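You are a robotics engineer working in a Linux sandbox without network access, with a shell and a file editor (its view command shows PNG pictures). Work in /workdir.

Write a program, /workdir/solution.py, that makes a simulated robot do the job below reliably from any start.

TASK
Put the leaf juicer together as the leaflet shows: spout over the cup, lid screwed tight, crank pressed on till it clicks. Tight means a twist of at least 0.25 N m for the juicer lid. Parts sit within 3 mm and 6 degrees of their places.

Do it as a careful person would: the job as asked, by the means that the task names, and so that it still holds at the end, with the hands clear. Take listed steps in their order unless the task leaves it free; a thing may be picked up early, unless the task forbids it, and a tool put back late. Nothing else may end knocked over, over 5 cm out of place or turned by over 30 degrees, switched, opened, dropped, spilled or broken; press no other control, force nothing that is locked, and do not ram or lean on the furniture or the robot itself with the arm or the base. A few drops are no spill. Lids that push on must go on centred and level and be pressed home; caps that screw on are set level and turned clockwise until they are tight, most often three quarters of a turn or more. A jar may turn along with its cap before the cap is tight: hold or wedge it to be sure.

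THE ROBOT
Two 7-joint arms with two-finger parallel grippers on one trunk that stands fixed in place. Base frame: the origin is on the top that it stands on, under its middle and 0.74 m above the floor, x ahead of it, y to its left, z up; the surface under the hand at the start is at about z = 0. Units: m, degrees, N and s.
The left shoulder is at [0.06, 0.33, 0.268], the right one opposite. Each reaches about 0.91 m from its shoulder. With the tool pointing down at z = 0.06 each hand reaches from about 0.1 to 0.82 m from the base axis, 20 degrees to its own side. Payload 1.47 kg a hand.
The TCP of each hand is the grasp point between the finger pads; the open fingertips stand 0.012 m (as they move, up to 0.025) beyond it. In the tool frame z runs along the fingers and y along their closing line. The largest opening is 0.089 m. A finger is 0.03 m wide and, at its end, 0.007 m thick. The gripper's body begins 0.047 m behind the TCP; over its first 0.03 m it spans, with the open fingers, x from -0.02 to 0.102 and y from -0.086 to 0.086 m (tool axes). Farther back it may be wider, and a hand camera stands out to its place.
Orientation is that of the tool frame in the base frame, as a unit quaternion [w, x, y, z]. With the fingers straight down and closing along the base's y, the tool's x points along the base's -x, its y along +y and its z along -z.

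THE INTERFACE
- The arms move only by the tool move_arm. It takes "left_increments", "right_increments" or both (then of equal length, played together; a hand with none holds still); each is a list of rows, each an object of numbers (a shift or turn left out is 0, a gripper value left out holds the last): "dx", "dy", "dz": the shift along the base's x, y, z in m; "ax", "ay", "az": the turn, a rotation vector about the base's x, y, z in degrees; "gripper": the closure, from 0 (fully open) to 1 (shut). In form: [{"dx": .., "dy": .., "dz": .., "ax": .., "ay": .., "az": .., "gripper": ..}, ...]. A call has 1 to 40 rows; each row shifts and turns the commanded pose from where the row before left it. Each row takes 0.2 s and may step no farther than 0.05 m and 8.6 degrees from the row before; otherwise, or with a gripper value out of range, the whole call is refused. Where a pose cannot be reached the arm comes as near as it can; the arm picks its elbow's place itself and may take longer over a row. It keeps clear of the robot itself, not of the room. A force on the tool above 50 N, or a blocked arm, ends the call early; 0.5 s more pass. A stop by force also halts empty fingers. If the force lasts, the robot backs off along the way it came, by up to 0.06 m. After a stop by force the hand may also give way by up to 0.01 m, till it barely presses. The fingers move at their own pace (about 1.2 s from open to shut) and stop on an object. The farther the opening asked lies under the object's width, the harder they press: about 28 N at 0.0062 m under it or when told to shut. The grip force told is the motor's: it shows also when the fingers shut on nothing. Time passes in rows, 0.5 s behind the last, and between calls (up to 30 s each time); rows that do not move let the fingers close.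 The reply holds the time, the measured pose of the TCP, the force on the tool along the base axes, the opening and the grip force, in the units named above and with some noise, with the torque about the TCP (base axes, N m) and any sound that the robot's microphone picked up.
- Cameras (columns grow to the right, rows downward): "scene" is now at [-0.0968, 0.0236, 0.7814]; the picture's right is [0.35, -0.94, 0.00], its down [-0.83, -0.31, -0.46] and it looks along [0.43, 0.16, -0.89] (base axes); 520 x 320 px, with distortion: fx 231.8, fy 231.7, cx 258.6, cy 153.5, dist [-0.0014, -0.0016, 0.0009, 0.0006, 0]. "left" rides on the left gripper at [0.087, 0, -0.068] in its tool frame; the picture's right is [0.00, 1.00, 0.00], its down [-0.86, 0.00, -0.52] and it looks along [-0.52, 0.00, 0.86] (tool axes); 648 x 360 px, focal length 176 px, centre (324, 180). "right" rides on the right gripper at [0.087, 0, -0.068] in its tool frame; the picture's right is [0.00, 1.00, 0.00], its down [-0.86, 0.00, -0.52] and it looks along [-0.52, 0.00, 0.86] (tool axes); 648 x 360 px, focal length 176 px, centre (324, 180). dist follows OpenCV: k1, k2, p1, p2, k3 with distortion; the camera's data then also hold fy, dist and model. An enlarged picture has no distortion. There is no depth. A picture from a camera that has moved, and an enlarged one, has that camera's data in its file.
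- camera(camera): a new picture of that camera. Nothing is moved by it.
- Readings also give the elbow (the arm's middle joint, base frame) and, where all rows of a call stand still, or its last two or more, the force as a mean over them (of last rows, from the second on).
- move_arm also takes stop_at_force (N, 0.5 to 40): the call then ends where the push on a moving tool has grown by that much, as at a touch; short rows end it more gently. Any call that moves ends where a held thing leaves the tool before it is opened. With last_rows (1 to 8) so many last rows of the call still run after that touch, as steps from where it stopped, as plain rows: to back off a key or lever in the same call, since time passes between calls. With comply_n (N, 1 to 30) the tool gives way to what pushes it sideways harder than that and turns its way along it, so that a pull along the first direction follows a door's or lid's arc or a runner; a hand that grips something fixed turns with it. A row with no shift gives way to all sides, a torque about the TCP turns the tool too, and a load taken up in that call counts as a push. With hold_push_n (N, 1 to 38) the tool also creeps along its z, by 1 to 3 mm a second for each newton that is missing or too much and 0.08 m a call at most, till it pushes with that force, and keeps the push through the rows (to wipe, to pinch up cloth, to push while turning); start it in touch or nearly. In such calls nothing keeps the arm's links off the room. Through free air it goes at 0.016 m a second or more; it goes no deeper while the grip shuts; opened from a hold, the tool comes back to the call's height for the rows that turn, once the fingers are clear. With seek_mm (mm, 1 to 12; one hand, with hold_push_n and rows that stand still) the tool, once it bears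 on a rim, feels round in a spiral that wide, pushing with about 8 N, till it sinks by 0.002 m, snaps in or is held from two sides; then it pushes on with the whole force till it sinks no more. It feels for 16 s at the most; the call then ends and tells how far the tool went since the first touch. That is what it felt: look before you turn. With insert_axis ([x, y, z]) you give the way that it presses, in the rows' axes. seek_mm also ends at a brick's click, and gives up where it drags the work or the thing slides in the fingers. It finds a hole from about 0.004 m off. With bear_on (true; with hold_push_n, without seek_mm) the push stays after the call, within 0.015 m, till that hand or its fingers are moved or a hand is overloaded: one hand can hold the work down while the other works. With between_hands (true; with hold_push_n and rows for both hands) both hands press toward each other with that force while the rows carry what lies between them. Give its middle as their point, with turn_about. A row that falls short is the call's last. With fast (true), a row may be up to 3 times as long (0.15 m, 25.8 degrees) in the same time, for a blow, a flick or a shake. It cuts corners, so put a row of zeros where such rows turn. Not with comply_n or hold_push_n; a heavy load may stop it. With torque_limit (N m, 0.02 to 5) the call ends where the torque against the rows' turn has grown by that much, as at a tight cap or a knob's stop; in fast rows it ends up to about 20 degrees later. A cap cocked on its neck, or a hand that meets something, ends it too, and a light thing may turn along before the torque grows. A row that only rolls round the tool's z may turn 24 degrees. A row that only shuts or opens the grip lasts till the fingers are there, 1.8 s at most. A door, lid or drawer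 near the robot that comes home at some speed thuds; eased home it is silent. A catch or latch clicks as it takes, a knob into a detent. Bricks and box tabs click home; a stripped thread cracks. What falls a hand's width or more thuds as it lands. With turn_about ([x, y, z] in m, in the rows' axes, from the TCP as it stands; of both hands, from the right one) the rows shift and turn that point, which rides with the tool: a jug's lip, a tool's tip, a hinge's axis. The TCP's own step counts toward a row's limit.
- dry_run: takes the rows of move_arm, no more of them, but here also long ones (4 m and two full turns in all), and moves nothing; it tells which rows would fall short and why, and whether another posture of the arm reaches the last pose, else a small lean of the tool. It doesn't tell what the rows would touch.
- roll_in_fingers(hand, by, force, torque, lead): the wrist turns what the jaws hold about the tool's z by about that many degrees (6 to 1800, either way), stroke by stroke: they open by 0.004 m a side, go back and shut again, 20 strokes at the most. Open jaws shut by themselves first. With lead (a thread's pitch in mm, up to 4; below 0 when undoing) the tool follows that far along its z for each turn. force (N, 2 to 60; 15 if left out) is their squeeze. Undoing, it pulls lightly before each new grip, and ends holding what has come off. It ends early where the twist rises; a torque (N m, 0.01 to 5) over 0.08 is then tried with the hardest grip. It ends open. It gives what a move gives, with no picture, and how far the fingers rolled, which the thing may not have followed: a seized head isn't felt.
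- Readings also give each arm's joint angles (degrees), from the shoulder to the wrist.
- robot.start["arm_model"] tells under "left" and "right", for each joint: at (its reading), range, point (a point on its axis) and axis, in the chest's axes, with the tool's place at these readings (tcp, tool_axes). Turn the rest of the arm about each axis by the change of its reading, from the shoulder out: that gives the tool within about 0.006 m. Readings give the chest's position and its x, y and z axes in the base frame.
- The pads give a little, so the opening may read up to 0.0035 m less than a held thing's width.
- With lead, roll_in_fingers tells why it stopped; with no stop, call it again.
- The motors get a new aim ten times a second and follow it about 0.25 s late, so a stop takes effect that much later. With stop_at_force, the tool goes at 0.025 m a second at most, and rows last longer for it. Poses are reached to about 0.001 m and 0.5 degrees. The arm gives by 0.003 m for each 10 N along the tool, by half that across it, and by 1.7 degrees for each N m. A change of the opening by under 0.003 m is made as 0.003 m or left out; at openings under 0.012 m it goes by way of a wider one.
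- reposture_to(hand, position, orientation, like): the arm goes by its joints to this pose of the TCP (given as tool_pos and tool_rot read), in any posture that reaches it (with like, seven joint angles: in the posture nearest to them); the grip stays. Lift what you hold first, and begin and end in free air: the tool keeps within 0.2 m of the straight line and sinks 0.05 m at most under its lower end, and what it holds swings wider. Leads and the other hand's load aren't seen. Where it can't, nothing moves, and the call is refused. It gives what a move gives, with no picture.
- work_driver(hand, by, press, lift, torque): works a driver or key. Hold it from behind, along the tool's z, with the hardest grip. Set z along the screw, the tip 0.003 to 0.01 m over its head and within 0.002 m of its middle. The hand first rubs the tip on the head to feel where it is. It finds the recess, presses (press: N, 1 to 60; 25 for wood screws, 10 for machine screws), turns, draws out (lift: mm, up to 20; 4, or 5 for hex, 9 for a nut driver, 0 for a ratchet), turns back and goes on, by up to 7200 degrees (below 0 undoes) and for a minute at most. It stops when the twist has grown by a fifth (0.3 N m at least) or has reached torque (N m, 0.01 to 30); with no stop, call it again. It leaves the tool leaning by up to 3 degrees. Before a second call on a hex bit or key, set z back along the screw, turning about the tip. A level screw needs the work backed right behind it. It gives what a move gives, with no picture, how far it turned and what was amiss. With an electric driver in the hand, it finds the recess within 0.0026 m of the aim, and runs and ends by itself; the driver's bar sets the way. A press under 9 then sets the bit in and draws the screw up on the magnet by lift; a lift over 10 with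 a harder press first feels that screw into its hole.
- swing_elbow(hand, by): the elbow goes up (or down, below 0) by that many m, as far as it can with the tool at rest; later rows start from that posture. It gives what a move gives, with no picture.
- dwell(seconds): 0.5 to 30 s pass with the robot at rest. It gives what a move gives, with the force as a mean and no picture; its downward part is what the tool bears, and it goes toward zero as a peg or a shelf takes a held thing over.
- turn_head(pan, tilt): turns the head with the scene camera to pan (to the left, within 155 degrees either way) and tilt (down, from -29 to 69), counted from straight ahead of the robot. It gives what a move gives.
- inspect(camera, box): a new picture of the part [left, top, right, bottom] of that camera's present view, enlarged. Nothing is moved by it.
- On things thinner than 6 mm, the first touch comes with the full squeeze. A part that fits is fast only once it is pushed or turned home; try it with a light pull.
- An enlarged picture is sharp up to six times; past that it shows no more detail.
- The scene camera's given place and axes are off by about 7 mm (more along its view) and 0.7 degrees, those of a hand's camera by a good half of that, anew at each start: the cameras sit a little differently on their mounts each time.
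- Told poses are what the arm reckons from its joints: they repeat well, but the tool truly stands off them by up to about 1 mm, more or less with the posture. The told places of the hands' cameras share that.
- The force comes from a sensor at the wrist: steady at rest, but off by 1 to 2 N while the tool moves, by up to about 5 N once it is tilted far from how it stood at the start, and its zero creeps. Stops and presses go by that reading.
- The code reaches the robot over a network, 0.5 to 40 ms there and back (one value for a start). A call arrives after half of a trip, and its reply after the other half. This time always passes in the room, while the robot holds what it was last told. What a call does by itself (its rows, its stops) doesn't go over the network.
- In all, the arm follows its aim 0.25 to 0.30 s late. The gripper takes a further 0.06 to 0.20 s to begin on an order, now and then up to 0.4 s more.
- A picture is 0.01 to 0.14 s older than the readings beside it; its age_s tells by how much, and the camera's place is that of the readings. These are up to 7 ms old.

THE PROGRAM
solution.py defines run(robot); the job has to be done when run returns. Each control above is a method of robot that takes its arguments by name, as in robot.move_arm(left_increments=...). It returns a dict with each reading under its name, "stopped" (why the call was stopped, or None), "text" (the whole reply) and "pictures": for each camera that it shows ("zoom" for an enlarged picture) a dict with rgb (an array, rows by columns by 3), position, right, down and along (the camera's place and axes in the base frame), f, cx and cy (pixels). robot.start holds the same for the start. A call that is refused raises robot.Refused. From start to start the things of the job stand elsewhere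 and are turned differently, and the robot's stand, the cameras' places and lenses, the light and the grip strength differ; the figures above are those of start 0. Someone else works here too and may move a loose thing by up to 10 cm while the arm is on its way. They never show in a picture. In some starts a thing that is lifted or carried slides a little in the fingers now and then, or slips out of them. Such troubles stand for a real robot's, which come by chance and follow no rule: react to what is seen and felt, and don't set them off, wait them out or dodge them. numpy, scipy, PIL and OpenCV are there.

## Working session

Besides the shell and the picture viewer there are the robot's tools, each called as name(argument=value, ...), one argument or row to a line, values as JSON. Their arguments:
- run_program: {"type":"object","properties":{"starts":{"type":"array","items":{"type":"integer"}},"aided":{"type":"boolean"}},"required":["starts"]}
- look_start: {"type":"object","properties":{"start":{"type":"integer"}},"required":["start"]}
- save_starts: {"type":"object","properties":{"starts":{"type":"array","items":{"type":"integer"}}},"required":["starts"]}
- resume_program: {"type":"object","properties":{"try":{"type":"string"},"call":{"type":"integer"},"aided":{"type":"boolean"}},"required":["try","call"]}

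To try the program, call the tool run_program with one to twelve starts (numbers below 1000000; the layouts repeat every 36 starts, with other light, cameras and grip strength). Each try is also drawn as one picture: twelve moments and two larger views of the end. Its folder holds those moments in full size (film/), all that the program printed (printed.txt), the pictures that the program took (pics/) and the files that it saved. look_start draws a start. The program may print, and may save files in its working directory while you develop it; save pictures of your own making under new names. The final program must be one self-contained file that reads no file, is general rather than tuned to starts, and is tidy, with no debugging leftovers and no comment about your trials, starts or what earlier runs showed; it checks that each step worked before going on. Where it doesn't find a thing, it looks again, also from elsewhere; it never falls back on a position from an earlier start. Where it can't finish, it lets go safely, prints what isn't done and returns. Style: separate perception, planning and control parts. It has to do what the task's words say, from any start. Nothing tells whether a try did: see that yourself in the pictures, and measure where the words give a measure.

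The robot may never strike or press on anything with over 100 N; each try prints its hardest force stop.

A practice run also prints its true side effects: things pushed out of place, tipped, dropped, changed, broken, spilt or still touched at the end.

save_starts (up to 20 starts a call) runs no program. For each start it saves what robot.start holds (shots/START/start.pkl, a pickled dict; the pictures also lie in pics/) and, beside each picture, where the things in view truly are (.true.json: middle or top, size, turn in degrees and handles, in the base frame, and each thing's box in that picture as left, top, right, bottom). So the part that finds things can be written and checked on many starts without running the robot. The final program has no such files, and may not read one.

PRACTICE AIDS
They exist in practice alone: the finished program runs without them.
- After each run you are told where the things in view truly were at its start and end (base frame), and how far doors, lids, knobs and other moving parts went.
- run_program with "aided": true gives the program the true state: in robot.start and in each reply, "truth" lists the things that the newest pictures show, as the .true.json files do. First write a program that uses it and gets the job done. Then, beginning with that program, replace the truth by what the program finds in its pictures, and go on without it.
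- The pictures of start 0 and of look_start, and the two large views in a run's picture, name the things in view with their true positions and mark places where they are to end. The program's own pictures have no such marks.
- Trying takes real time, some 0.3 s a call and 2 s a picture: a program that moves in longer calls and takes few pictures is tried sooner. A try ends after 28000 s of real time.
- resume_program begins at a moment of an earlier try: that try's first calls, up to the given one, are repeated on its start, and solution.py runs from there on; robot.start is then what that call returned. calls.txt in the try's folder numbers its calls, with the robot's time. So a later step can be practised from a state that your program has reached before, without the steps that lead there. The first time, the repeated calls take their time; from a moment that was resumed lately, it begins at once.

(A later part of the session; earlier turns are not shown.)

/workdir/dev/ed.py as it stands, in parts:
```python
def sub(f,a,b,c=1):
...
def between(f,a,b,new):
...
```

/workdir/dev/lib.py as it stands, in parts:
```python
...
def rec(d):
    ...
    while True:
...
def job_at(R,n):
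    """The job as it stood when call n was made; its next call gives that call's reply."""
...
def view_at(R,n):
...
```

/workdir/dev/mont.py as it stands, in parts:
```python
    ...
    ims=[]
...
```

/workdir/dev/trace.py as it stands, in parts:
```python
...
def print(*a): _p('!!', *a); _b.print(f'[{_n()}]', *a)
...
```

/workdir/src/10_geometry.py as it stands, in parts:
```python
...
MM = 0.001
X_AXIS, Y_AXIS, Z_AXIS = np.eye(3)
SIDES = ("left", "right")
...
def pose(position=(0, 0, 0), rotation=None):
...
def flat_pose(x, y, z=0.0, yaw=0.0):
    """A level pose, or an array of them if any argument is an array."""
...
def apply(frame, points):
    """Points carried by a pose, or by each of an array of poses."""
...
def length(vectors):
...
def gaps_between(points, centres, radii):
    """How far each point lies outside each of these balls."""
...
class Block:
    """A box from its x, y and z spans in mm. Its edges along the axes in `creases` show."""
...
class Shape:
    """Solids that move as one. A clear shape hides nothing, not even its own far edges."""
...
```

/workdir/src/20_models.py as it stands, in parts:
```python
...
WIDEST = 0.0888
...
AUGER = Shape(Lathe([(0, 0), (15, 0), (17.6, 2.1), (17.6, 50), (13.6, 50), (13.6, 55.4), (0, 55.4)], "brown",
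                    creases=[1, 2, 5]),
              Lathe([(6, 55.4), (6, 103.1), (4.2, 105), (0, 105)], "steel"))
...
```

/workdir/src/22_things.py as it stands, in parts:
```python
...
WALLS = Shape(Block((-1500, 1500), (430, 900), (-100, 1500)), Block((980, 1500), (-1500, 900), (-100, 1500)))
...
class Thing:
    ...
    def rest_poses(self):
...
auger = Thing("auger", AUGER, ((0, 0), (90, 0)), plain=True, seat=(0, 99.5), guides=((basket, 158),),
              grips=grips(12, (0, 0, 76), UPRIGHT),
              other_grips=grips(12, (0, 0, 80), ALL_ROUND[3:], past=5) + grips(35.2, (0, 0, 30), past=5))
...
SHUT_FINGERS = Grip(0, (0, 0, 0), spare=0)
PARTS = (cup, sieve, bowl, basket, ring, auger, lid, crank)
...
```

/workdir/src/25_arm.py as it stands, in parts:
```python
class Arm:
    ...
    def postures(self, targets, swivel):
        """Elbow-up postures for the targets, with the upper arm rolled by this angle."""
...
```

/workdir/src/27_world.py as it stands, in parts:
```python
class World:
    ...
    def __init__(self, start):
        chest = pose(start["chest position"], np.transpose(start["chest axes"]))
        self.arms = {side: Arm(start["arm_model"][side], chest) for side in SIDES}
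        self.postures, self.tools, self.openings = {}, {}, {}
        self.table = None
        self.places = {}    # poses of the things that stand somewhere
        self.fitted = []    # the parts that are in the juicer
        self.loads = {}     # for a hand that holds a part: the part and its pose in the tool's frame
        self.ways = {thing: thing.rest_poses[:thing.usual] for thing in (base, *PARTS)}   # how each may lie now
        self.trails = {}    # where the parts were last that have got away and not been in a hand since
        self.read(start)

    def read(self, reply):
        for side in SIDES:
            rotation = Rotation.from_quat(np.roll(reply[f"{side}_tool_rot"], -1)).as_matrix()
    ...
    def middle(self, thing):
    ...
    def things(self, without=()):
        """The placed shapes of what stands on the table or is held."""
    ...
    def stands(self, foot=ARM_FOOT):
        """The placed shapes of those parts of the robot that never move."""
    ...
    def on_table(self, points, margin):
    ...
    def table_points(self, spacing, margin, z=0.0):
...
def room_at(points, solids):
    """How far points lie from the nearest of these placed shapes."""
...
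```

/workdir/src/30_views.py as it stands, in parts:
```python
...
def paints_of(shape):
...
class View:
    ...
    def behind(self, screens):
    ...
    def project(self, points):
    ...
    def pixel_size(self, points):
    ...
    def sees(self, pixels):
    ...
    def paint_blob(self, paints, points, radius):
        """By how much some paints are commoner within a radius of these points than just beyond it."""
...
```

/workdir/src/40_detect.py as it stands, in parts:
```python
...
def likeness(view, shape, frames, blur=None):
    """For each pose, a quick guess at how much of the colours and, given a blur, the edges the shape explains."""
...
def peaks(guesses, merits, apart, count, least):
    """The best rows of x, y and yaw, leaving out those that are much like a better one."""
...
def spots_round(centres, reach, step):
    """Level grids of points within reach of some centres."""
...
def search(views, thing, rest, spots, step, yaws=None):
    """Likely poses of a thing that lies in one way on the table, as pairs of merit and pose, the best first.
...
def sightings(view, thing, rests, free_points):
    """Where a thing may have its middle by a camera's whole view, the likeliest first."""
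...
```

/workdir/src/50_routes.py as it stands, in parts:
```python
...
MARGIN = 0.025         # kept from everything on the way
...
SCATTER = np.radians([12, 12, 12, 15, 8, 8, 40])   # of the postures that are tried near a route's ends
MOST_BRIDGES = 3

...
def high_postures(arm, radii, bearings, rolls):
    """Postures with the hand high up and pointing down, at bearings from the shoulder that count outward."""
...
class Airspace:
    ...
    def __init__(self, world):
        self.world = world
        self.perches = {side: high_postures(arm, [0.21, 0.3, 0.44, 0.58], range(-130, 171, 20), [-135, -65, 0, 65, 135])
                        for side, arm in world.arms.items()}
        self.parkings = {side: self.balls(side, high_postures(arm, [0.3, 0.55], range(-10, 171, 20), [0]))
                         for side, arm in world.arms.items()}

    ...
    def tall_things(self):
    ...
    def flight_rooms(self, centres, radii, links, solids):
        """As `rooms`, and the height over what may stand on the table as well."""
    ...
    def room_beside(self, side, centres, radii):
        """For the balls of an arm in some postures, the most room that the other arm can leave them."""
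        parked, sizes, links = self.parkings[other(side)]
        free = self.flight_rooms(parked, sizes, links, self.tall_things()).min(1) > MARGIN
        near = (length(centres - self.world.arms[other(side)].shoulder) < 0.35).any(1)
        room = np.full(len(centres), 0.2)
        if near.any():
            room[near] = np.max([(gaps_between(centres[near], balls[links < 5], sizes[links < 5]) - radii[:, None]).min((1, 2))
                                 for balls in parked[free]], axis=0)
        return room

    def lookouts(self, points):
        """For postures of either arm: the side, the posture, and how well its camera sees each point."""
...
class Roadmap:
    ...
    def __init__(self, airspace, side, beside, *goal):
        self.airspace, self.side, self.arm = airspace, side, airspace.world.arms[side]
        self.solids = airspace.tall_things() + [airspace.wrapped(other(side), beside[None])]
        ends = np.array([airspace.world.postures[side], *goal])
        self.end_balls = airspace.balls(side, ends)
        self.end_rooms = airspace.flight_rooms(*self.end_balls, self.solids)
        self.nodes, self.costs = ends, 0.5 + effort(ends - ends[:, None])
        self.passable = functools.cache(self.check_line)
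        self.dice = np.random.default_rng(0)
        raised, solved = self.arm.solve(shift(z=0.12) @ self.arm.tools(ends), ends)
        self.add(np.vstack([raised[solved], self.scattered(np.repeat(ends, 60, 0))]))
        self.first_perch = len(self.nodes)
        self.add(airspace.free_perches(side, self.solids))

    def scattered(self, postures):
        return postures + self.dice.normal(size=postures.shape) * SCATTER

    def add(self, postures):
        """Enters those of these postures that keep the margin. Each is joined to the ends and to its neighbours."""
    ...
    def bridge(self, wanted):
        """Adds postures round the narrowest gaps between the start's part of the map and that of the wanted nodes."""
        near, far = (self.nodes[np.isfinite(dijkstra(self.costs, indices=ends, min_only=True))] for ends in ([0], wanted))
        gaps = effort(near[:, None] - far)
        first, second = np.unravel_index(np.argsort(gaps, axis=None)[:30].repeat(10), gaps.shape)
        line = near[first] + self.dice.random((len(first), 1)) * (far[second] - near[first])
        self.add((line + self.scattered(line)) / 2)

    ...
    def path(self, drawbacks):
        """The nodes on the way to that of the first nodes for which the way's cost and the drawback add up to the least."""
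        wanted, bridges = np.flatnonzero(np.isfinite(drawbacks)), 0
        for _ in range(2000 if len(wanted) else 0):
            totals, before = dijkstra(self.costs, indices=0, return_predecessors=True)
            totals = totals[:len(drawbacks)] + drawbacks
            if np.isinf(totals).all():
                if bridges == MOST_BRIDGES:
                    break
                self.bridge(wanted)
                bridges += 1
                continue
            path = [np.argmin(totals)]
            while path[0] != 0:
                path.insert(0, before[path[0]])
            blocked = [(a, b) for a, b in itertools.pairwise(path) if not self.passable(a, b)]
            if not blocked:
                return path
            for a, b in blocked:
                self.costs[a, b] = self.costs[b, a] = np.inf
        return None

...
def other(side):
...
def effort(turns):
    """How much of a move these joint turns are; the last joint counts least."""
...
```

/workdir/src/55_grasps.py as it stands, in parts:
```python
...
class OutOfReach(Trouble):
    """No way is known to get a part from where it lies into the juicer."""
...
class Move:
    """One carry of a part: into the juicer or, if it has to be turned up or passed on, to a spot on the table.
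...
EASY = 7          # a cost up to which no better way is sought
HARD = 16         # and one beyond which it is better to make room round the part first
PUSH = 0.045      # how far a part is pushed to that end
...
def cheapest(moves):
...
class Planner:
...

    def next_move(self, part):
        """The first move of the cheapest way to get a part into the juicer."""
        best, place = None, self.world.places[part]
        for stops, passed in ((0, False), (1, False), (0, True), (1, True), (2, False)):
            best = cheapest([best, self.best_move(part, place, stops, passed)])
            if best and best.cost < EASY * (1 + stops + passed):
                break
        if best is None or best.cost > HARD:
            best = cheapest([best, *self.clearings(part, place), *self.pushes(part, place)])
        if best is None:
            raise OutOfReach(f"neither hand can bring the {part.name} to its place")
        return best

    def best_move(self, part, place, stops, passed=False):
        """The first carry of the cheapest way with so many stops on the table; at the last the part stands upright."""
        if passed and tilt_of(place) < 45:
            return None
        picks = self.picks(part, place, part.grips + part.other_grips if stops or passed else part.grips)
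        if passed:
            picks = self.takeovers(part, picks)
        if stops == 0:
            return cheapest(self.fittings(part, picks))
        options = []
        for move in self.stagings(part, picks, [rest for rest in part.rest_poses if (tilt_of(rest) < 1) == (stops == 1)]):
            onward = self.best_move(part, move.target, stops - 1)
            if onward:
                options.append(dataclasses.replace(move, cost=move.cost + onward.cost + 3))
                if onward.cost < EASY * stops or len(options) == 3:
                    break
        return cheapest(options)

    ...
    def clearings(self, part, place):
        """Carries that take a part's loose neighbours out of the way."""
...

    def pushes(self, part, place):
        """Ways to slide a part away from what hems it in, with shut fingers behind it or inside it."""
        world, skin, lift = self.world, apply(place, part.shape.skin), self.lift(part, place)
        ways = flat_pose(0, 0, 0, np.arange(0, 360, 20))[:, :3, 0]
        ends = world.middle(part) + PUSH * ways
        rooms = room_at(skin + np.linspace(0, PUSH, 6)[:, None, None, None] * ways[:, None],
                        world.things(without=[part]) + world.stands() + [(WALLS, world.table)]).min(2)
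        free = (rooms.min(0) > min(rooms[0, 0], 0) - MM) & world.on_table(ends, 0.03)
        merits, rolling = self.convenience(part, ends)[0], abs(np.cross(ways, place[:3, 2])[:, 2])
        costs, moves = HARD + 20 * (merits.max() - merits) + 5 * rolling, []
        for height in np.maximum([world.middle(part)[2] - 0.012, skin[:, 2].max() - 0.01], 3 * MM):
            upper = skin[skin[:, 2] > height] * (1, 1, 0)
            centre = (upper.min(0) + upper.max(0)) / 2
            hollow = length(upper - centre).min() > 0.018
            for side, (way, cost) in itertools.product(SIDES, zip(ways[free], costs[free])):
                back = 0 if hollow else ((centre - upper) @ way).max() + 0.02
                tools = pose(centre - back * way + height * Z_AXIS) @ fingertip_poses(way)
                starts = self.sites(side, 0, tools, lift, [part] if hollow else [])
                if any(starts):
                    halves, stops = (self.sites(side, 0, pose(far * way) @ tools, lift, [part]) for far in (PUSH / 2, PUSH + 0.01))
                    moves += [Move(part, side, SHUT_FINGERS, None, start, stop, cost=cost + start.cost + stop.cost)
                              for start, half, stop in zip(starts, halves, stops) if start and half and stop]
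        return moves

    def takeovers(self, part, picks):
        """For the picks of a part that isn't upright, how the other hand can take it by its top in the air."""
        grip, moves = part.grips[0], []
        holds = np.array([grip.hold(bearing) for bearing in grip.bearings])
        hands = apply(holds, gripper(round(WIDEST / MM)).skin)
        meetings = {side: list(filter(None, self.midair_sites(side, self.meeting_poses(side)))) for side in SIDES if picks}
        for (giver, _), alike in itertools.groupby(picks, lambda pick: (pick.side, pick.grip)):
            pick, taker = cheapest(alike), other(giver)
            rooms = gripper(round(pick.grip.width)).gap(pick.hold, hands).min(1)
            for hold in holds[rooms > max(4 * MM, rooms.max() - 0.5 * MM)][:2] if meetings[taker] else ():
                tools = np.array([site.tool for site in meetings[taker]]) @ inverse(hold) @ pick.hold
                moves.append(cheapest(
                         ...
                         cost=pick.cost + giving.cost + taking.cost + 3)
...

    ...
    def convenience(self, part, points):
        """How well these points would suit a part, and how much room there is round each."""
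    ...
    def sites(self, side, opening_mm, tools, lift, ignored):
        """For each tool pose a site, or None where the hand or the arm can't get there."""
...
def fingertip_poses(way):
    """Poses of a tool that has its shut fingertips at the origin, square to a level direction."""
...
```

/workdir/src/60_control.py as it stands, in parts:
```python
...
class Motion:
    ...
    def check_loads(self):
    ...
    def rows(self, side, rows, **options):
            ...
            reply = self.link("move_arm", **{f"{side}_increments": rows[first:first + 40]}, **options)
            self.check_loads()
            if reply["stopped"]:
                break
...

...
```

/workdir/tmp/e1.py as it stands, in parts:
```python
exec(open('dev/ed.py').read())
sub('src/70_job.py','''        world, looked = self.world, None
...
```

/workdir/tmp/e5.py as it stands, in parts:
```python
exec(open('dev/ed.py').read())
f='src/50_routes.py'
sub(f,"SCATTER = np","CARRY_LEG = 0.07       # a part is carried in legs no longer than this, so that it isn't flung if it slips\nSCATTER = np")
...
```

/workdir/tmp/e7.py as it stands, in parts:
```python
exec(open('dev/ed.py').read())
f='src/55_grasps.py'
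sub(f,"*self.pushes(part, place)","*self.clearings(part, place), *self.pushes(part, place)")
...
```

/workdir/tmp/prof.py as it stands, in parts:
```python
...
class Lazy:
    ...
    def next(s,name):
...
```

```bash
cd /workdir; cat > tmp/e2.py <<'EOF'
exec(open('dev/ed.py').read())
f='src/55_grasps.py'
between(f,'    def next_move(self, part):','    def best_move(','''    def next_move(self, part):
        """The first move of the cheapest way to get a part into the juicer, which may be to make room round it."""
        place = self.world.places[part]
        best = self.first_carry(part, place)
        if best is None or best.cost > HARD:
            best = cheapest([best, *self.clearings(part, place), *self.pushes(part, place)])
        if best is None:
            raise OutOfReach(f"neither hand can bring the {part.name} to its place")
        return best

    def first_carry(self, part, place):
        """The first of the carries that bring a part from this pose into the juicer most easily, if any do."""
        best = None
        for stops, passed in ((0, False), (1, False), (0, True), (1, True), (2, False)):
            best = cheapest([best, self.best_move(part, place, stops, passed)])
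            if best and best.cost < EASY * (1 + stops + passed):
                break
        return best

''')
between(f,'    def pushes(self, part, place):','    def takeovers(','''    def pushes(self, part, place):
        """Ways to slide a part away from what hems it in, each with the cost of what is left to do after it."""
        world, moves = self.world, []
        ways = flat_pose(0, 0, 0, np.arange(0, 360, 20))[:, :3, 0]
        ends = world.middle(part) + PUSH * ways
        rooms = room_at(apply(place, part.shape.skin) + np.linspace(0, PUSH, 6)[:, None, None, None] * ways[:, None],
                        world.things(without=[part]) + world.stands() + [(WALLS, world.table)]).min(2)
        free = (rooms.min(0) > min(rooms[0, 0], 0) - MM) & world.on_table(ends, 0.03)
        merits = self.convenience(part, ends)[0]
        for way, merit in zip(ways[free], merits[free]):
            if move := self.push_along(part, place, way):
                onward, rolling = self.first_carry(part, pose(PUSH * way) @ place), abs(np.cross(way, place[:3, 2])[2])
                move.cost += EASY + 5 * rolling + (onward.cost if onward else 2 * HARD + 20 * (merits.max() - merit))
                moves.append(move)
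        return moves

    def push_along(self, part, place, way):
        """The easiest way to slide a part in a direction with shut fingers behind it or inside it, if there is one."""
        skin, lift, moves = apply(place, part.shape.skin), self.lift(part, place), []
        for side, height in itertools.product(SIDES, np.maximum([self.world.middle(part)[2] - 0.012, skin[:, 2].max() - 0.01], 3 * MM)):
            upper = skin[skin[:, 2] > height] * (1, 1, 0)
            centre = (upper.min(0) + upper.max(0)) / 2
            hollow = length(upper - centre).min() > 0.018
            back = 0 if hollow else ((centre - upper) @ way).max() + 0.02
            tools = pose(centre - back * way + height * Z_AXIS) @ fingertip_poses(way)
            starts = self.sites(side, 0, tools, lift, [part] if hollow else [])
            if any(starts):
                halves, stops = (self.sites(side, 0, pose(far * way) @ tools, lift, [part]) for far in (PUSH / 2, PUSH + 0.01))
                moves += [Move(part, side, SHUT_FINGERS, None, start, stop, cost=start.cost + stop.cost)
                          for start, half, stop in zip(starts, halves, stops) if start and half and stop]
        return cheapest(moves)

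''')
f='src/50_routes.py'
sub(f,'''        self.world = world
        self.perches''','''        self.world = world
        self.dice = np.random.default_rng(0)
        self.perches''')
sub(f,'''        self.dice = np.random.default_rng(0)
        raised''','''        raised''')
sub(f,'self.dice.normal(size=postures','self.airspace.dice.normal(size=postures')
sub(f,'self.dice.random(','self.airspace.dice.random(')
sub(f,'''                self.bridge(wanted)
                bridges += 1
''','''                if bridges:
                    self.bridge(wanted)
                else:
                    self.add(self.scattered(np.repeat(self.airspace.world.tracks[self.side], 20, 0)))
                bridges += 1
''')
sub(f,'MOST_BRIDGES = 3','MOST_BRIDGES = 4')
sub(f,'''self.balls(side, high_postures(arm, [0.3, 0.55], range(-10, 171, 20), [0]))
                         for side, arm in world.arms.items()}''','''high_postures(arm, [0.3, 0.55], range(-10, 171, 20), [0]) for side, arm in world.arms.items()}''')
sub(f,'''        parked, sizes, links = self.parkings[other(side)]
        free = self.flight_rooms(parked, sizes, links, self.tall_things()).min(1) > MARGIN
        near = (length(centres - self.world.arms[other(side)].shoulder) < 0.35).any(1)
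        room = np.full(len(centres), 0.2)
        if near.any():
            room[near] = np.max([(gaps_between(centres[near], balls[links < 5], sizes[links < 5]) - radii[:, None]).min((1, 2))
                                 for balls in parked[free]], axis=0)
''','''        near = (length(centres - self.world.arms[other(side)].shoulder) < 0.35).any(1)
        room = np.full(len(centres), 0.2)
        if near.any():
            parked, sizes, links = self.balls(other(side), np.vstack([self.world.postures[other(side)], self.parkings[other(side)]]), WIDEST)
            free = np.r_[True, self.flight_rooms(parked[1:], sizes, links, self.tall_things()).min(1) > MARGIN]
            room[near] = np.max([(gaps_between(centres[near], balls[links < 5], sizes[links < 5]) - radii[:, None]).min((1, 2))
                                 for balls in parked[free]], axis=0)
''')
f='src/27_world.py'
sub(f,'''        self.read(start)

''','''        self.read(start)
        self.tracks = {side: collections.deque([self.postures[side]], 8) for side in SIDES}   # how each arm came here

''')
f='src/60_control.py'
sub(f,'''            self.check_loads()
            if stopped or distance''','''            if effort(posture - self.world.tracks[side][-1]) > 0.3:
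                self.world.tracks[side].append(posture)
            self.check_loads()
            if stopped or distance''')
EOF
python3 tmp/e2.py; cat dev/trace.py | head -60; python3 tmp/q.py 032_start49 379 404 | grep -v "^  " | awk '{printf "%s %s %s %s; ", $1,$2,$3,$4}'
```

```text
# ---- development tracing ----
import time as _t
np.set_printoptions(precision=1, suppress=True, linewidth=200)
_J = {}
def _n(): return _J.get('n', 0)
import builtins as _b
def _p(*a):
    with open('trace.txt', 'a') as f: _b.print(f'[{_n()}]', *a, file=f)
def print(*a): _p('!!', *a); _b.print(f'[{_n()}]', *a)
def _wrap(cls, name, show):
    f = getattr(cls, name)
    def g(self, *a, **k):
        t = _t.process_time(); r = f(self, *a, **k); show(self, a, k, r, _t.process_time() - t); return r
    setattr(cls, name, g)
def _fr(F): return f'{F[:3,3]*1000} yaw {yaw_of(F):.0f} tilt {tilt_of(F):.1f}'
def _count(self, a, k, r, t):
    _J['n'] = _n() + 1
    if (a[0] in ('roll_in_fingers',) and 'stopped' in r['text']) or 'hold_push_n' in k or (r.get('stopped') and 'as was asked' not in r['stopped']) or 'heard' in r['text']:
        _p('   reply', a[0], {x: y for x, y in k.items() if 'incr' not in x and x not in ('like', 'orientation', 'position')}, [l[:330] for l in r['text'].split('\n') if not l.startswith(('left_', 'right_', 'chest', 'head', 'clock', 'stops so far'))])
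_wrap(Link, '__call__', _count)
_wrap(Eyes, 'calibrate', lambda s, a, k, r, t: _p('calib', a[0], r, twist_of(s.lenses[a[0]].correction) * 1000))
_wrap(Eyes, 'find_leaflet', lambda s, a, k, r, t: _p('leaflet', _fr(s.world.places[leaflet]) if leaflet in s.world.places else None, 'table', _fr(s.world.table)))
_m0 = measure; _last = []
def measure(sights, slack, tries=3):
    f = _m0(sights, slack, tries); _last.append((f, slack, sights)); del _last[:-1]; return f
_e0 = explanations; _ex = []
def explanations(*a):
    r = _e0(*a); _ex[:] = r; return r
_t0 = tumbled; _tu = []
def tumbled(*a):
    r = _t0(*a); _tu[:] = sorted(r, key=lambda x: -x.score); return r
_wrap(Eyes, 'sees_seated', lambda s, a, k, r, t: _p('seated?', a[1].name, r))
def _conf(s, a, k, r, t):
    if _tu: _p('  tumbled', ' '.join(f'({e.score:.2f} {_fr(e.frame)})' for e in _tu[:2])); _tu.clear()
    _p('identify', a[0], a[2].name, a[1][:2] * 1000, '->', (_ex[0].thing.name, _fr(_ex[0].frame)) if _ex else None, ' '.join(f'({e.thing.name[:3]} {tilt_of(e.frame):.0f} {e.score:.2f})' for e in _ex[:4]), '' if a[2] in s.world.places else 'NO')
_wrap(Eyes, 'identify', _conf)
def _dev():
    f, sl, _ = _last[-1]; d = twist_of(inverse(sl.pivot) @ f.frame @ inverse(sl.expected) @ sl.pivot)
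    return f'agr {f.agreement:.2f} v{f.in_view:.1f} d {d[:3]*1000} {np.degrees(d[3:])}'
_wrap(Eyes, 'locate', lambda s, a, k, r, t: _p('  locate', a[1].name, _dev(), _fr(r.frame)))
_wrap(Eyes, 'locate_load', lambda s, a, k, r, t: _p('  load', s.world.loads[a[0]][0].name, _dev(), _fr(s.world.load_pose(a[0]))))
_wrap(Planner, 'next_move', lambda s, a, k, r, t: _p('plan', a[0].name, r.side, 'pitch', r.grip.pitch, r.grip.roll, *(('from giver', r.giver.grip.pitch, _fr(r.pick.tool)) if r.giver else ()), 'seat' if r.seats else 'DRAG' if r.target is None else 'stage ' + _fr(r.target), f'cost {r.cost:.1f} ({r.pick.cost:.1f} {r.drop.cost:.1f}) {t:.1f}s'))
def _fol(s, a, k, r, t):
    if not a[1]: return
    e = np.degrees(s.world.postures[a[0]] - a[1][-1]); _p('  go', a[0], len(a[1]), np.degrees(a[1][-1]).round(), 'off %.0f' % abs(e).max())
_wrap(Motion, 'follow', _fol)
def _low(s, a, k, r, t):
    if r: _p('  touched', '%.1f above target' % (1000 * (s.world.tools[a[0]][2, 3] - a[1][2, 3])), _fr(s.world.load_pose(a[0])) if a[0] in s.world.loads else '')
_wrap(Motion, 'lower', _low)
_wrap(Planner, 'free_roll', lambda s, a, k, r, t: _p('free_roll', r))
_wrap(Job, 'turns_out_upended', lambda s, a, k, r, t: _p('probe', r, [round(tilt_of(w)) for w in s.world.ways[cup]]))
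379 reposture_to {'hand': 'left',; 380 dwell {'seconds': 0.5}; 381 camera {'camera': 'left'}; 382 reposture_to {'hand': 'left',; 383 dwell {'seconds': 0.5}; 384 camera {'camera': 'left'}; 385 move_arm {'right_increments': 1}; 386 reposture_to {'hand': 'right',; 387 dwell {'seconds': 0.5}; 388 camera {'camera': 'right'}; 389 reposture_to {'hand': 'right',; 390 dwell {'seconds': 0.5}; 391 camera {'camera': 'right'}; 392 reposture_to {'hand': 'right',; 393 dwell {'seconds': 0.5}; 394 camera {'camera': 'right'}; 395 reposture_to {'hand': 'left',; 396 dwell {'seconds': 0.5}; 397 camera {'camera': 'left'}; 398 reposture_to {'hand': 'right',; 399 dwell {'seconds': 0.5}; 400 camera {'camera': 'right'}; 401 reposture_to {'hand': 'right',; 402 reposture_to {'hand': 'left',; 403 dwell {'seconds': 0.5}; 
```

```bash
cd /workdir; python3 dev/show2.py 032_start49:381 032_start49:384 032_start49:388 032_start49:391 032_start49:394 032_start49:397 032_start49:400 032_start49:404 032_start49:407 2>&1 | cut -c1-300
```

```text
(no output)
```

View /workdir/tmp/m.png

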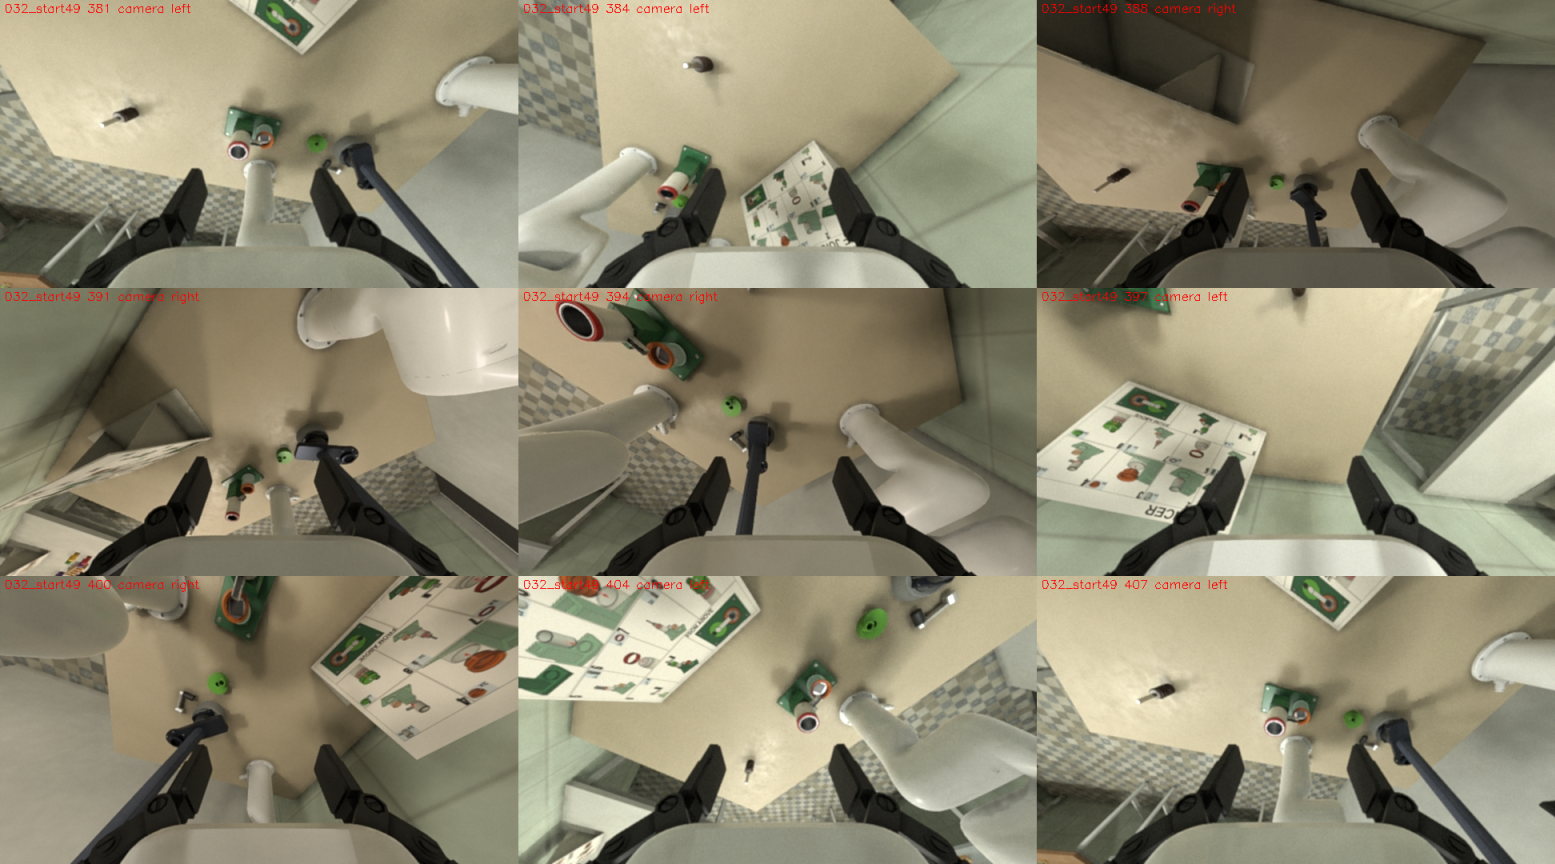

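```bash
cd /workdir; sed -n 1,135p src/30_views.py; cat > tmp/au.py <<'EOF'
exec(open('/workdir/dev/lib.py').read())
R=rec('032_start49')
for n in (381,384,388,404,407):
    j,v=view_at(R,n); w=j.world; F=flat_pose(0.4707,0.554,0); shape=AUGER
    v=v.behind(w.things()); m=apply(F,shape.middle)
    pts=w.table_points(0.01,0.02,0.01); pts=pts[room_at(pts,w.things()+w.stands())>0.005]*(1,1,0)+(0,0,m[2])
    b=v.paint_blob(paints_of(shape),pts,0.6*shape.radius); near=length(pts-m)<0.04
    P=apply(F,np.array([[0,0,0.03],[0,0,0.08]])); px=v.project(P)
    print(n,'blob near %.3f max %.3f'%(b[near].max(),b.max()),'like %.2f %.2f'%(likeness(v,shape,F[None])[0],likeness(v,shape,F[None],1)[0]),'tints',v.picture.read(v.picture.tints,px).round(2).tolist(),'rgb',v.picture.read(v.picture.rgb,px).tolist(),np.float32(v.picture.read(v.picture.paint_odds,px)[:,paints_of(shape)]).round(2).tolist(), j.eyes.lenses[R[n][1]['camera']].table_tint)
EOF
python3 tmp/au.py 2>&1 | cut -c1-400
```

```text
# ======================================================================================
# Perception: pictures and views
# ======================================================================================

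# Redness, blueness and lightness of each paint beside the table's, and how much they vary.
TABLE_PAINT = ((0, 0, -0.05), (0.014, 0.018, 0.35))
PAINTS = {
    "white": ((-0.042, 0.092, -0.2), (0.017, 0.032, 0.5)),
    "paper": ((-0.04, 0.09, 0.15), (0.025, 0.03, 0.3)),
    "steel": ((-0.035, 0.09, -0.25), (0.027, 0.042, 0.4)),
    "dim": ((-0.072, 0.19, -0.85), (0.025, 0.055, 0.5)),
    "black": ((-0.052, 0.17, -1.1), (0.035, 0.065, 0.35)),
    "glass": ((-0.09, 0.078, -0.05), (0.024, 0.027, 0.22)),
    "tile": ((-0.14, 0.06, -0.1), (0.025, 0.03, 0.35)),
    "brown": ((0.15, 0.05, -1.1), (0.065, 0.06, 0.4)),
    "red": ((0.8, 0.06, -0.75), (0.3, 0.07, 0.45)),
    "orange": ((0.51, -0.5, -0.6), (0.11, 0.22, 0.4)),
    "lime": ((-0.48, -0.59, -0.5), (0.11, 0.17, 0.45)),
    "pine": ((-0.48, -0.05, -0.8), (0.12, 0.07, 0.45)),
}


def paint_numbers(names):
    return np.array([list(PAINTS).index(name) for name in names], int)


@functools.cache
def paints_of(shape):
    return paint_numbers({solid.paint for solid in shape.solids} & set(PAINTS))


class Lens:
    """What is learnt about a camera: how it truly sits, and the colour that the table has in it."""

    def __init__(self):
        self.correction = np.eye(4)
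        self.table_tint = None


class Picture:
    """A camera's picture, and the maps of colours and edges that are drawn from it."""

    def __init__(self, shot, lens):
        self.lens, self.rgb = lens, np.asarray(shot["rgb"])
        self.size = np.array(self.rgb.shape[1::-1])
        self.focal, self.centre = shot["f"], np.array([shot["cx"], shot["cy"]]) - 0.5
        self.grains = {}

    def shows(self, pixels, margin=2):
        off = abs(pixels - (self.size - 1) / 2) - ((self.size - 1) / 2 - margin)
        return np.maximum(off[..., 0], off[..., 1]) < 0

    def read(self, image, pixels, *layer):
        """Values of a map of this picture, which may be coarser than the picture."""
        row, column = (np.clip((pixels[..., axis] + 0.5) * (count / self.size[axis]), 0, count - 1).astype(int)
                       for axis, count in zip((1, 0), image.shape))
        return image[(row, column, *layer)]

    def tones(self):
        return cv2.GaussianBlur(np.log(np.float32(self.rgb) + 25), (0, 0), 0.8)

    def tints(self):
        """Redness, blueness and lightness, such that a shadow changes only the last."""
        red, green, blue = cv2.split(cv2.GaussianBlur(np.log(np.float32(self.rgb) + 6), (0, 0), 0.8))
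        light = (red + green + blue) / 3
        return np.dstack([red - green, blue - green - 0.07 * light, light])

    def density(self, paint):
        """How likely each pixel's colour is for a paint."""
        centre, spread = np.float32(paint)
        scaled = cv2.transform(self.tints, np.c_[np.eye(3), -centre - self.lens.table_tint] / spread[:, None])
        return cv2.pow(cv2.transform(scaled * scaled, np.array([[1, 1, 1, 6]]) / 6), -4) / spread.prod()

    def table_odds(self):
        """From -1 to 1, whether the table's top is what the picture shows around each pixel."""
        return np.clip(4 * cv2.blur(1 / (1 + 300 / self.density(TABLE_PAINT)), (7, 7)) - 2.6, -1, 1)

    def paint_odds(self):
        """From -1 to 1, whether each pixel shows a paint rather than the table or anything else."""
        table = self.density(TABLE_PAINT)
        return np.dstack([np.float16(2 / (1 + (table + 0.04 / math.prod(paint[1])) / self.density(paint)) - 1)
                          for paint in PAINTS.values()])

    def grain(self, blur):
        """Edge directions as doubled angles: of length near 1 on a clear edge, near 0 on a plain area."""
        if blur and blur not in self.grains:
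            self.grains[blur] = cv2.GaussianBlur(self.grain(0), (0, 0), blur)
        elif blur not in self.grains:
            dx, dy = (cv2.Sobel(self.tones, cv2.CV_32F, *order, scale=0.125) for order in ((1, 0), (0, 1)))
            xx, xy, yy = (cv2.GaussianBlur((a * b).sum(2), (0, 0), 0.7) for a, b in ((dx, dx), (dx, dy), (dy, dy)))
            floor = max(4 * float(np.quantile(xx + yy, 0.25)), 1e-4)
            self.grains[0] = np.dstack([xx - yy, 2 * xy]) / (xx + yy + floor)[..., None]
        return self.grains[blur]

    def edge_support(self, pixels, normals, blur=0):
        """How well the picture's edges agree with these, from -1 to 1."""
        grain, nx, ny = self.read(self.grain(blur), pixels), normals[..., 0], normals[..., 1]
        return grain[..., 0] * (nx * nx - ny * ny) + grain[..., 1] * 2 * nx * ny

    def nearest_edges(self, pixels, normals, reach):
        """Offsets along the normals to the best edge within reach (in pixels), and how clear each is."""
        offsets = np.arange(-reach - 1.5, reach + 1.6, 0.5)
        tangents = np.c_[normals[:, 1], -normals[:, 0]]
        profile = 0
        for aside in (-2, 0, 2):
            spots = ((pixels + aside * tangents)[:, None] + offsets[:, None] * normals[:, None]).astype(np.float32)
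            profile = profile + cv2.remap(self.tones, spots, None, cv2.INTER_CUBIC, borderMode=cv2.BORDER_REPLICATE) / 3
        slope = np.linalg.norm(profile[:, 2:] - profile[:, :-2], axis=2)
        before, here, after = slope[:, :-2], slope[:, 1:-1], slope[:, 2:]
        clarity = here ** 2 / (here ** 2 + 0.02 ** 2)
        merit = ((here >= before) & (here > after)) * clarity * here ** 0.25 / (1 + (offsets[2:-2] / reach) ** 2)
        rows, best = np.arange(len(pixels)), merit.argmax(1)
        a, b, c = before[rows, best], here[rows, best], after[rows, best]
        offset = offsets[2:-2][best] + np.clip(0.25 * (c - a) / np.maximum(2 * b - a - c, 1e-6), -0.25, 0.25)
        aligned = np.clip(1 + self.edge_support(pixels + offset[:, None] * normals, normals), 0, 1)
        return offset, clarity[rows, best] * (merit[rows, best] > 0) * aligned


class View:
    """A picture with its camera's pose, and with the placed shapes that are known to cover parts of it."""

    def __init__(self, picture, frame, screens=()):
        self.picture, self.frame, self.screens = picture, frame, list(screens)
        self.eye, self.into_camera = frame[:3, 3], inverse(frame)

    def behind(self, screens):
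        return View(self.picture, self.frame, self.screens + screens)

    def among(self, things):
381 blob near 0.403 max 0.633 like -0.08 0.23 tints [[0.14000000059604645, -0.46000000834465027, 3.9000000953674316], [0.05999999865889549, -0.5600000023841858, 4.869999885559082]] rgb [[52, 45, 36], [137, 127, 102]] [[0.8100000023841858, -0.9399999976158142], [-1.0, -0.9700000286102295]] [ 0.05 -0.56  5.08]
384 blob near 0.243 max 0.726 like 0.08 0.32 tints [[0.07000000029802322, -0.4000000059604645, 4.5], [0.07000000029802322, -0.5299999713897705, 4.710000038146973]] rgb [[94, 87, 80], [116, 106, 86]] [[-0.10999999940395355, -0.1599999964237213], [-0.9300000071525574, -0.8199999928474426]] [ 0.05 -0.56  5.21]
388 blob near 0.329 max 0.745 like -0.09 0.24 tints [[0.30000001192092896, -0.5699999928474426, 3.0199999809265137], [0.11999999731779099, -0.5899999737739563, 4.550000190734863]] rgb [[20, 13, 7], [102, 90, 67]] [[0.15000000596046448, -1.0], [-0.9800000190734863, -0.9599999785423279]] [ 0.11 -0.58  5.05]
404 blob near 0.385 max 0.770 like 0.05 0.22 tints [[0.15000000596046448, -0.46000000834465027, 3.950000047683716], [0.05999999865889549, -0.5600000023841858, 4.940000057220459]] rgb [[53, 44, 36], [139, 130, 103]] [[0.7699999809265137, -0.949999988079071], [-1.0, -0.9300000071525574]] [ 0.06 -0.57  5.18]
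407 blob near 0.406 max 0.667 like 0.01 0.29 tints [[0.18000000715255737, -0.47999998927116394, 3.7699999809265137], [0.05999999865889549, -0.5600000023841858, 4.869999885559082]] rgb [[44, 36, 27], [138, 131, 103]] [[0.8399999737739563, -0.9900000095367432], [-1.0, -0.9700000286102295]] [ 0.05 -0.56  5.23]
```

```bash
cd /workdir; sed -n 135,210p src/30_views.py; cat >> tmp/au.py <<'EOF'
    pk=peaks(pts,b,1.2*shape.radius,12,0.04); print('   ',[(round(p[0],2),round(p[1],2),round(float(b[np.argmin(length(pts-p))]),2)) for p in np.array(pk).tolist()])
    print('   ',sightings(v,auger,w.ways[auger],pts), [round(x[0],2) for x in search([v],auger,auger.rest_poses[0],spots_round(m,0.03,0.0065),0.0065)])
EOF
python3 tmp/au.py 2>&1 | grep "^   " | cut -c1-400
```

```text
    def among(self, things):
        """As `behind`, but where a thing doesn't show in its own paints, something else may lie before it."""
        view = self.behind(things)
        view.uncovered = self.uncovered.copy()
        for shape, frame in things:
            odds = np.float32(self.picture.paint_odds[..., paints_of(shape)]).max(2)
            view.uncovered &= self.free_of([(shape, frame)]) | (cv2.resize(odds, view.uncovered.shape[::-1]) < -0.5)
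        return view

    def project(self, points):
        local = apply(self.into_camera, points)
        return local[..., :2] / np.maximum(local[..., 2:], 1e-3) * self.picture.focal + self.picture.centre

    def pixel_size(self, points):
        return np.maximum(apply(self.into_camera, points)[..., 2], 0.02) / self.picture.focal

    def normals(self, points, tangents):
        """Pixels of edge points, and the directions across the edges there."""
        pixels = self.project(points)
        along = unit(self.project(points + 0.1 * MM * tangents) - pixels)
        return pixels, np.stack([-along[..., 1], along[..., 0]], -1)

    def free_of(self, screens):
        """A coarse map of where none of these screens covers the picture."""
        columns, rows = self.picture.size // 3
        pixels = (grid(range(rows), range(columns))[:, ::-1] + 0.5) * self.picture.size / (columns, rows) - 0.5
        rays = unit(np.c_[(pixels - self.picture.centre) / self.picture.focal, np.ones(len(pixels))])
        free = np.isinf(in_batches(lambda some: range_to(screens, self.eye, some), rays @ self.frame[:3, :3].T, 5000))
        return cv2.erode(free.reshape(rows, columns).astype(np.uint8), np.ones((3, 3))) > 0

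    def uncovered(self):
        return self.free_of(self.screens)

    def sees(self, pixels):
        return self.picture.shows(pixels) & self.picture.read(self.uncovered, pixels)

    def sample(self, image, points, *layer):
        """Values of a map of the picture at these points; 0 where they can't be seen."""
        pixels = self.project(points)
        return np.float32(self.picture.read(image, pixels, *layer)) * self.sees(pixels)

    def edges_of(self, shape, frame):
        """Points and tangents along the edges of a placed shape that are in view, and which share these are."""
        spacing = max(4 * self.pixel_size(apply(frame, shape.middle)), shape.radius / 40)
        points, tangents = shape.visible_edges(apply(inverse(frame), self.eye), spacing)
        points, tangents = apply(frame, points), tangents @ frame[:3, :3].T
        seen = (self.picture.shows(self.project(points), 4)
                & (range_to(self.screens, self.eye, unit(points - self.eye)) > np.linalg.norm(points - self.eye, axis=1)))
        return points[seen], tangents[seen], seen.sum() / max(len(seen), 1)

    def paint_blob(self, paints, points, radius):
        """By how much some paints are commoner within a radius of these points than just beyond it."""
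        size = self.picture.size
        sums = cv2.integral(np.float32(self.picture.paint_odds[..., paints]).max(2).clip(0)
                            * cv2.resize(self.uncovered.astype(np.float32), tuple(map(int, size))))
        pixels, half = self.project(points), radius / self.pixel_size(points)[:, None]

        def total(reach):
            (left, top), (right, bottom) = (np.clip(pixels + way * reach, 0, size).astype(int).T for way in (-1, 1))
            return sums[bottom, right] - sums[bottom, left] - sums[top, right] + sums[top, left]

        return (total(half) - (total(3 * half) - total(2 * half)) / 5) / (2 * half[:, 0]) ** 2


def range_to(solids, eye, rays):
    """How far rays from an eye run before they meet one of these placed shapes, its own housing apart."""
    nearest = np.full(len(rays), np.inf)
    for shape, frame in solids:
        centre = apply(frame, shape.middle) - eye
        spare = centre @ centre - shape.radius ** 2
        near = rays @ centre > (np.sqrt(spare) if spare > 0 else -np.inf)
        if near.any():
            hits = shape.first_hit(frame, eye, rays[near])
            nearest[near] = np.minimum(nearest[near], np.where(hits > 0.03, hits, np.inf).min(0))
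    return nearest
    [(-0.14, 0.29, 0.63), (0.62, 0.81, 0.62), (0.05, 0.48, 0.55), (0.65, 0.74, 0.48), (-0.19, 0.24, 0.47), (0.22, 0.65, 0.47), (0.58, 0.88, 0.46), (-0.27, -0.16, 0.45), (0.47, 0.52, 0.4), (-0.12, -0.33, 0.36), (0.37, 0.81, 0.34), (0.29, 0.73, 0.32)]
    [] [np.float64(0.28)]
    [(-0.35, -0.06, 0.73), (0.26, 0.69, 0.51), (-0.02, 0.42, 0.49), (-0.28, -0.02, 0.41), (0.19, 0.62, 0.31), (0.11, 0.53, 0.3), (0.04, 0.46, 0.29), (0.47, 0.55, 0.24), (-0.07, 0.37, 0.22), (-0.31, 0.11, 0.17), (-0.36, 0.06, 0.13), (0.85, 0.14, 0.08)]
    [] [np.float64(0.31)]
    [(-0.21, 0.22, 0.74), (-0.16, 0.28, 0.68), (0.24, 0.67, 0.64), (-0.11, 0.32, 0.63), (-0.35, 0.07, 0.63), (0.57, 0.89, 0.6), (0.41, 0.84, 0.57), (0.61, 0.83, 0.55), (-0.4, -0.03, 0.55), (0.35, 0.78, 0.53), (0.5, 0.93, 0.48), (0.29, 0.73, 0.43)]
    [] [np.float64(0.34), np.float64(0.13)]
    [(0.63, 0.81, 0.77), (-0.12, 0.32, 0.64), (0.35, 0.78, 0.54), (0.41, 0.84, 0.53), (-0.26, 0.17, 0.51), (-0.16, 0.27, 0.46), (0.56, 0.83, 0.46), (0.19, 0.62, 0.45), (0.45, 0.53, 0.38), (0.04, 0.47, 0.37), (0.62, 0.74, 0.33), (0.3, 0.74, 0.32)]
    [] [np.float64(0.27)]
    [(-0.14, 0.29, 0.67), (0.62, 0.81, 0.65), (0.05, 0.48, 0.57), (0.58, 0.88, 0.55), (0.22, 0.66, 0.5), (-0.19, 0.24, 0.47), (-0.27, -0.18, 0.46), (0.65, 0.74, 0.45), (0.47, 0.52, 0.41), (-0.12, -0.33, 0.35), (0.38, 0.81, 0.33), (-0.22, -0.23, 0.3)]
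    [array([0.48, 0.59, 0.02]), array([0.47, 0.57, 0.02]), array([0.69, 0.82, 0.02])] [np.float64(0.33), np.float64(0.13)]
```

```bash
cd /workdir; cat > tmp/rank.py <<'EOF'
exec(open('/workdir/dev/lib.py').read())
import re
SURROUNDS = Shape(*[Block(x, y, (-1, 0)) for side in (1, -1) for x, y in (((side * 700, side * 9000), (-9000, 9000)), ((-9000, 9000), (side * 430, side * 9000)))])
res=collections.defaultdict(list)
for d in sorted(sum((glob.glob('/workdir/runs/'+g) for g in sys.argv[1:]),[])):
    name=os.path.basename(d); R=rec(name)
    n0=int(re.search(r'\[(\d+)\] plan',open(d+'/trace.txt').read())[1]); known=job_at(R,n0+1).world.places
    for n in range(20,n0):
        if R[n][0]!='camera': continue
        j,v=view_at(R,n); w=j.world
        if w.table is None or v.picture.lens.table_tint is None: continue
        fixed=[(t.shape,known[t]) for t in (leaflet,base)]; v=v.behind(fixed); v2=v.behind([(SURROUNDS,w.table)])
        free=w.table_points(0.01,0.02,0.01); free=free[room_at(free,fixed+w.stands())>0.005]
        for t in PARTS:
            if t not in known: continue
            m=apply(known[t],t.shape.middle)
            if v.sees(v.project(apply(known[t],t.shape.skin))).mean()<0.9 or v.pixel_size(m)>0.0045: continue
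            pts=free*(1,1,0)+(0,0,m[2]); r=t.shape.radius; row=[]
            def rank(b):
                pk=peaks(pts,b,1.2*r,12,0.04); return next((i for i,p in enumerate(pk) if length(p-m)<0.55*r+0.012),12)
            row=[rank(v.paint_blob(paints_of(t.shape),pts,0.6*r)),rank(v2.paint_blob(paints_of(t.shape),pts,0.6*r))]
            row.append(min(rank(v2.paint_blob([p],pts,0.6*r)) for p in paints_of(t.shape)))
            res[t.name].append(row)
for k,v in res.items(): v=np.array(v); print(k,len(v),'top5 old/masked/per paint',(v<5).mean(0),'top3',(v<3).mean(0),'top8',(v<8).mean(0),'either',((v[:,1]<4)|(v[:,2]<2)).mean())
EOF
(python3 tmp/rank.py '024_*' '029_*' > tmp/rank2.txt 2>&1 &); time python3 tmp/rank.py '032_*' '031_*' 2>&1 | cut -c1-300; sleep 15; cat tmp/rank2.txt | cut -c1-300
```

```text
cup 50 top5 old/masked/per paint [1. 1. 1.] top3 [1. 1. 1.] top8 [1. 1. 1.] either 1.0
bowl 49 top5 old/masked/per paint [0.94 0.98 0.98] top3 [0.86 0.96 0.96] top8 [0.98 0.98 0.98] either 0.9795918367346939
basket 42 top5 old/masked/per paint [1. 1. 1.] top3 [0.98 1.   1.  ] top8 [1. 1. 1.] either 1.0
seal ring 54 top5 old/masked/per paint [1. 1. 1.] top3 [1. 1. 1.] top8 [1. 1. 1.] either 1.0
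crank 49 top5 old/masked/per paint [0.94 1.   1.  ] top3 [0.63 0.67 0.82] top8 [1. 1. 1.] either 0.9795918367346939
lid 46 top5 old/masked/per paint [1. 1. 1.] top3 [1. 1. 1.] top8 [1. 1. 1.] either 1.0
sieve 47 top5 old/masked/per paint [0.66 0.68 0.98] top3 [0.4  0.4  0.98] top8 [0.81 0.81 0.98] either 0.9787234042553191
auger 29 top5 old/masked/per paint [0.31 0.86 1.  ] top3 [0.14 0.66 1.  ] top8 [0.69 0.97 1.  ] either 1.0
cup 56 top5 old/masked/per paint [0.98 0.96 0.96] top3 [0.98 0.96 0.96] top8 [0.98 0.98 0.98] either 0.9642857142857143
bowl 62 top5 old/masked/per paint [0.95 0.97 0.97] top3 [0.89 0.95 0.95] top8 [0.97 1.   1.  ] either 0.9516129032258065
basket 61 top5 old/masked/per paint [0.98 1.   1.  ] top3 [0.95 0.98 0.98] top8 [0.98 1.   1.  ] either 0.9836065573770492
seal ring 65 top5 old/masked/per paint [1. 1. 1.] top3 [1. 1. 1.] top8 [1. 1. 1.] either 1.0
crank 50 top5 old/masked/per paint [0.8  0.82 0.94] top3 [0.4  0.44 0.76] top8 [0.94 0.98 1.  ] either 0.82
sieve 65 top5 old/masked/per paint [0.6  0.63 0.98] top3 [0.31 0.34 0.98] top8 [0.75 0.83 0.98] either 0.9384615384615385
lid 59 top5 old/masked/per paint [1. 1. 1.] top3 [1. 1. 1.] top8 [1. 1. 1.] either 1.0
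auger 46 top5 old/masked/per paint [0.15 0.89 1.  ] top3 [0.07 0.63 1.  ] top8 [0.54 0.96 1.  ] either 1.0
real	0m51.647s
user	0m49.173s
sys	0m1.185s
```

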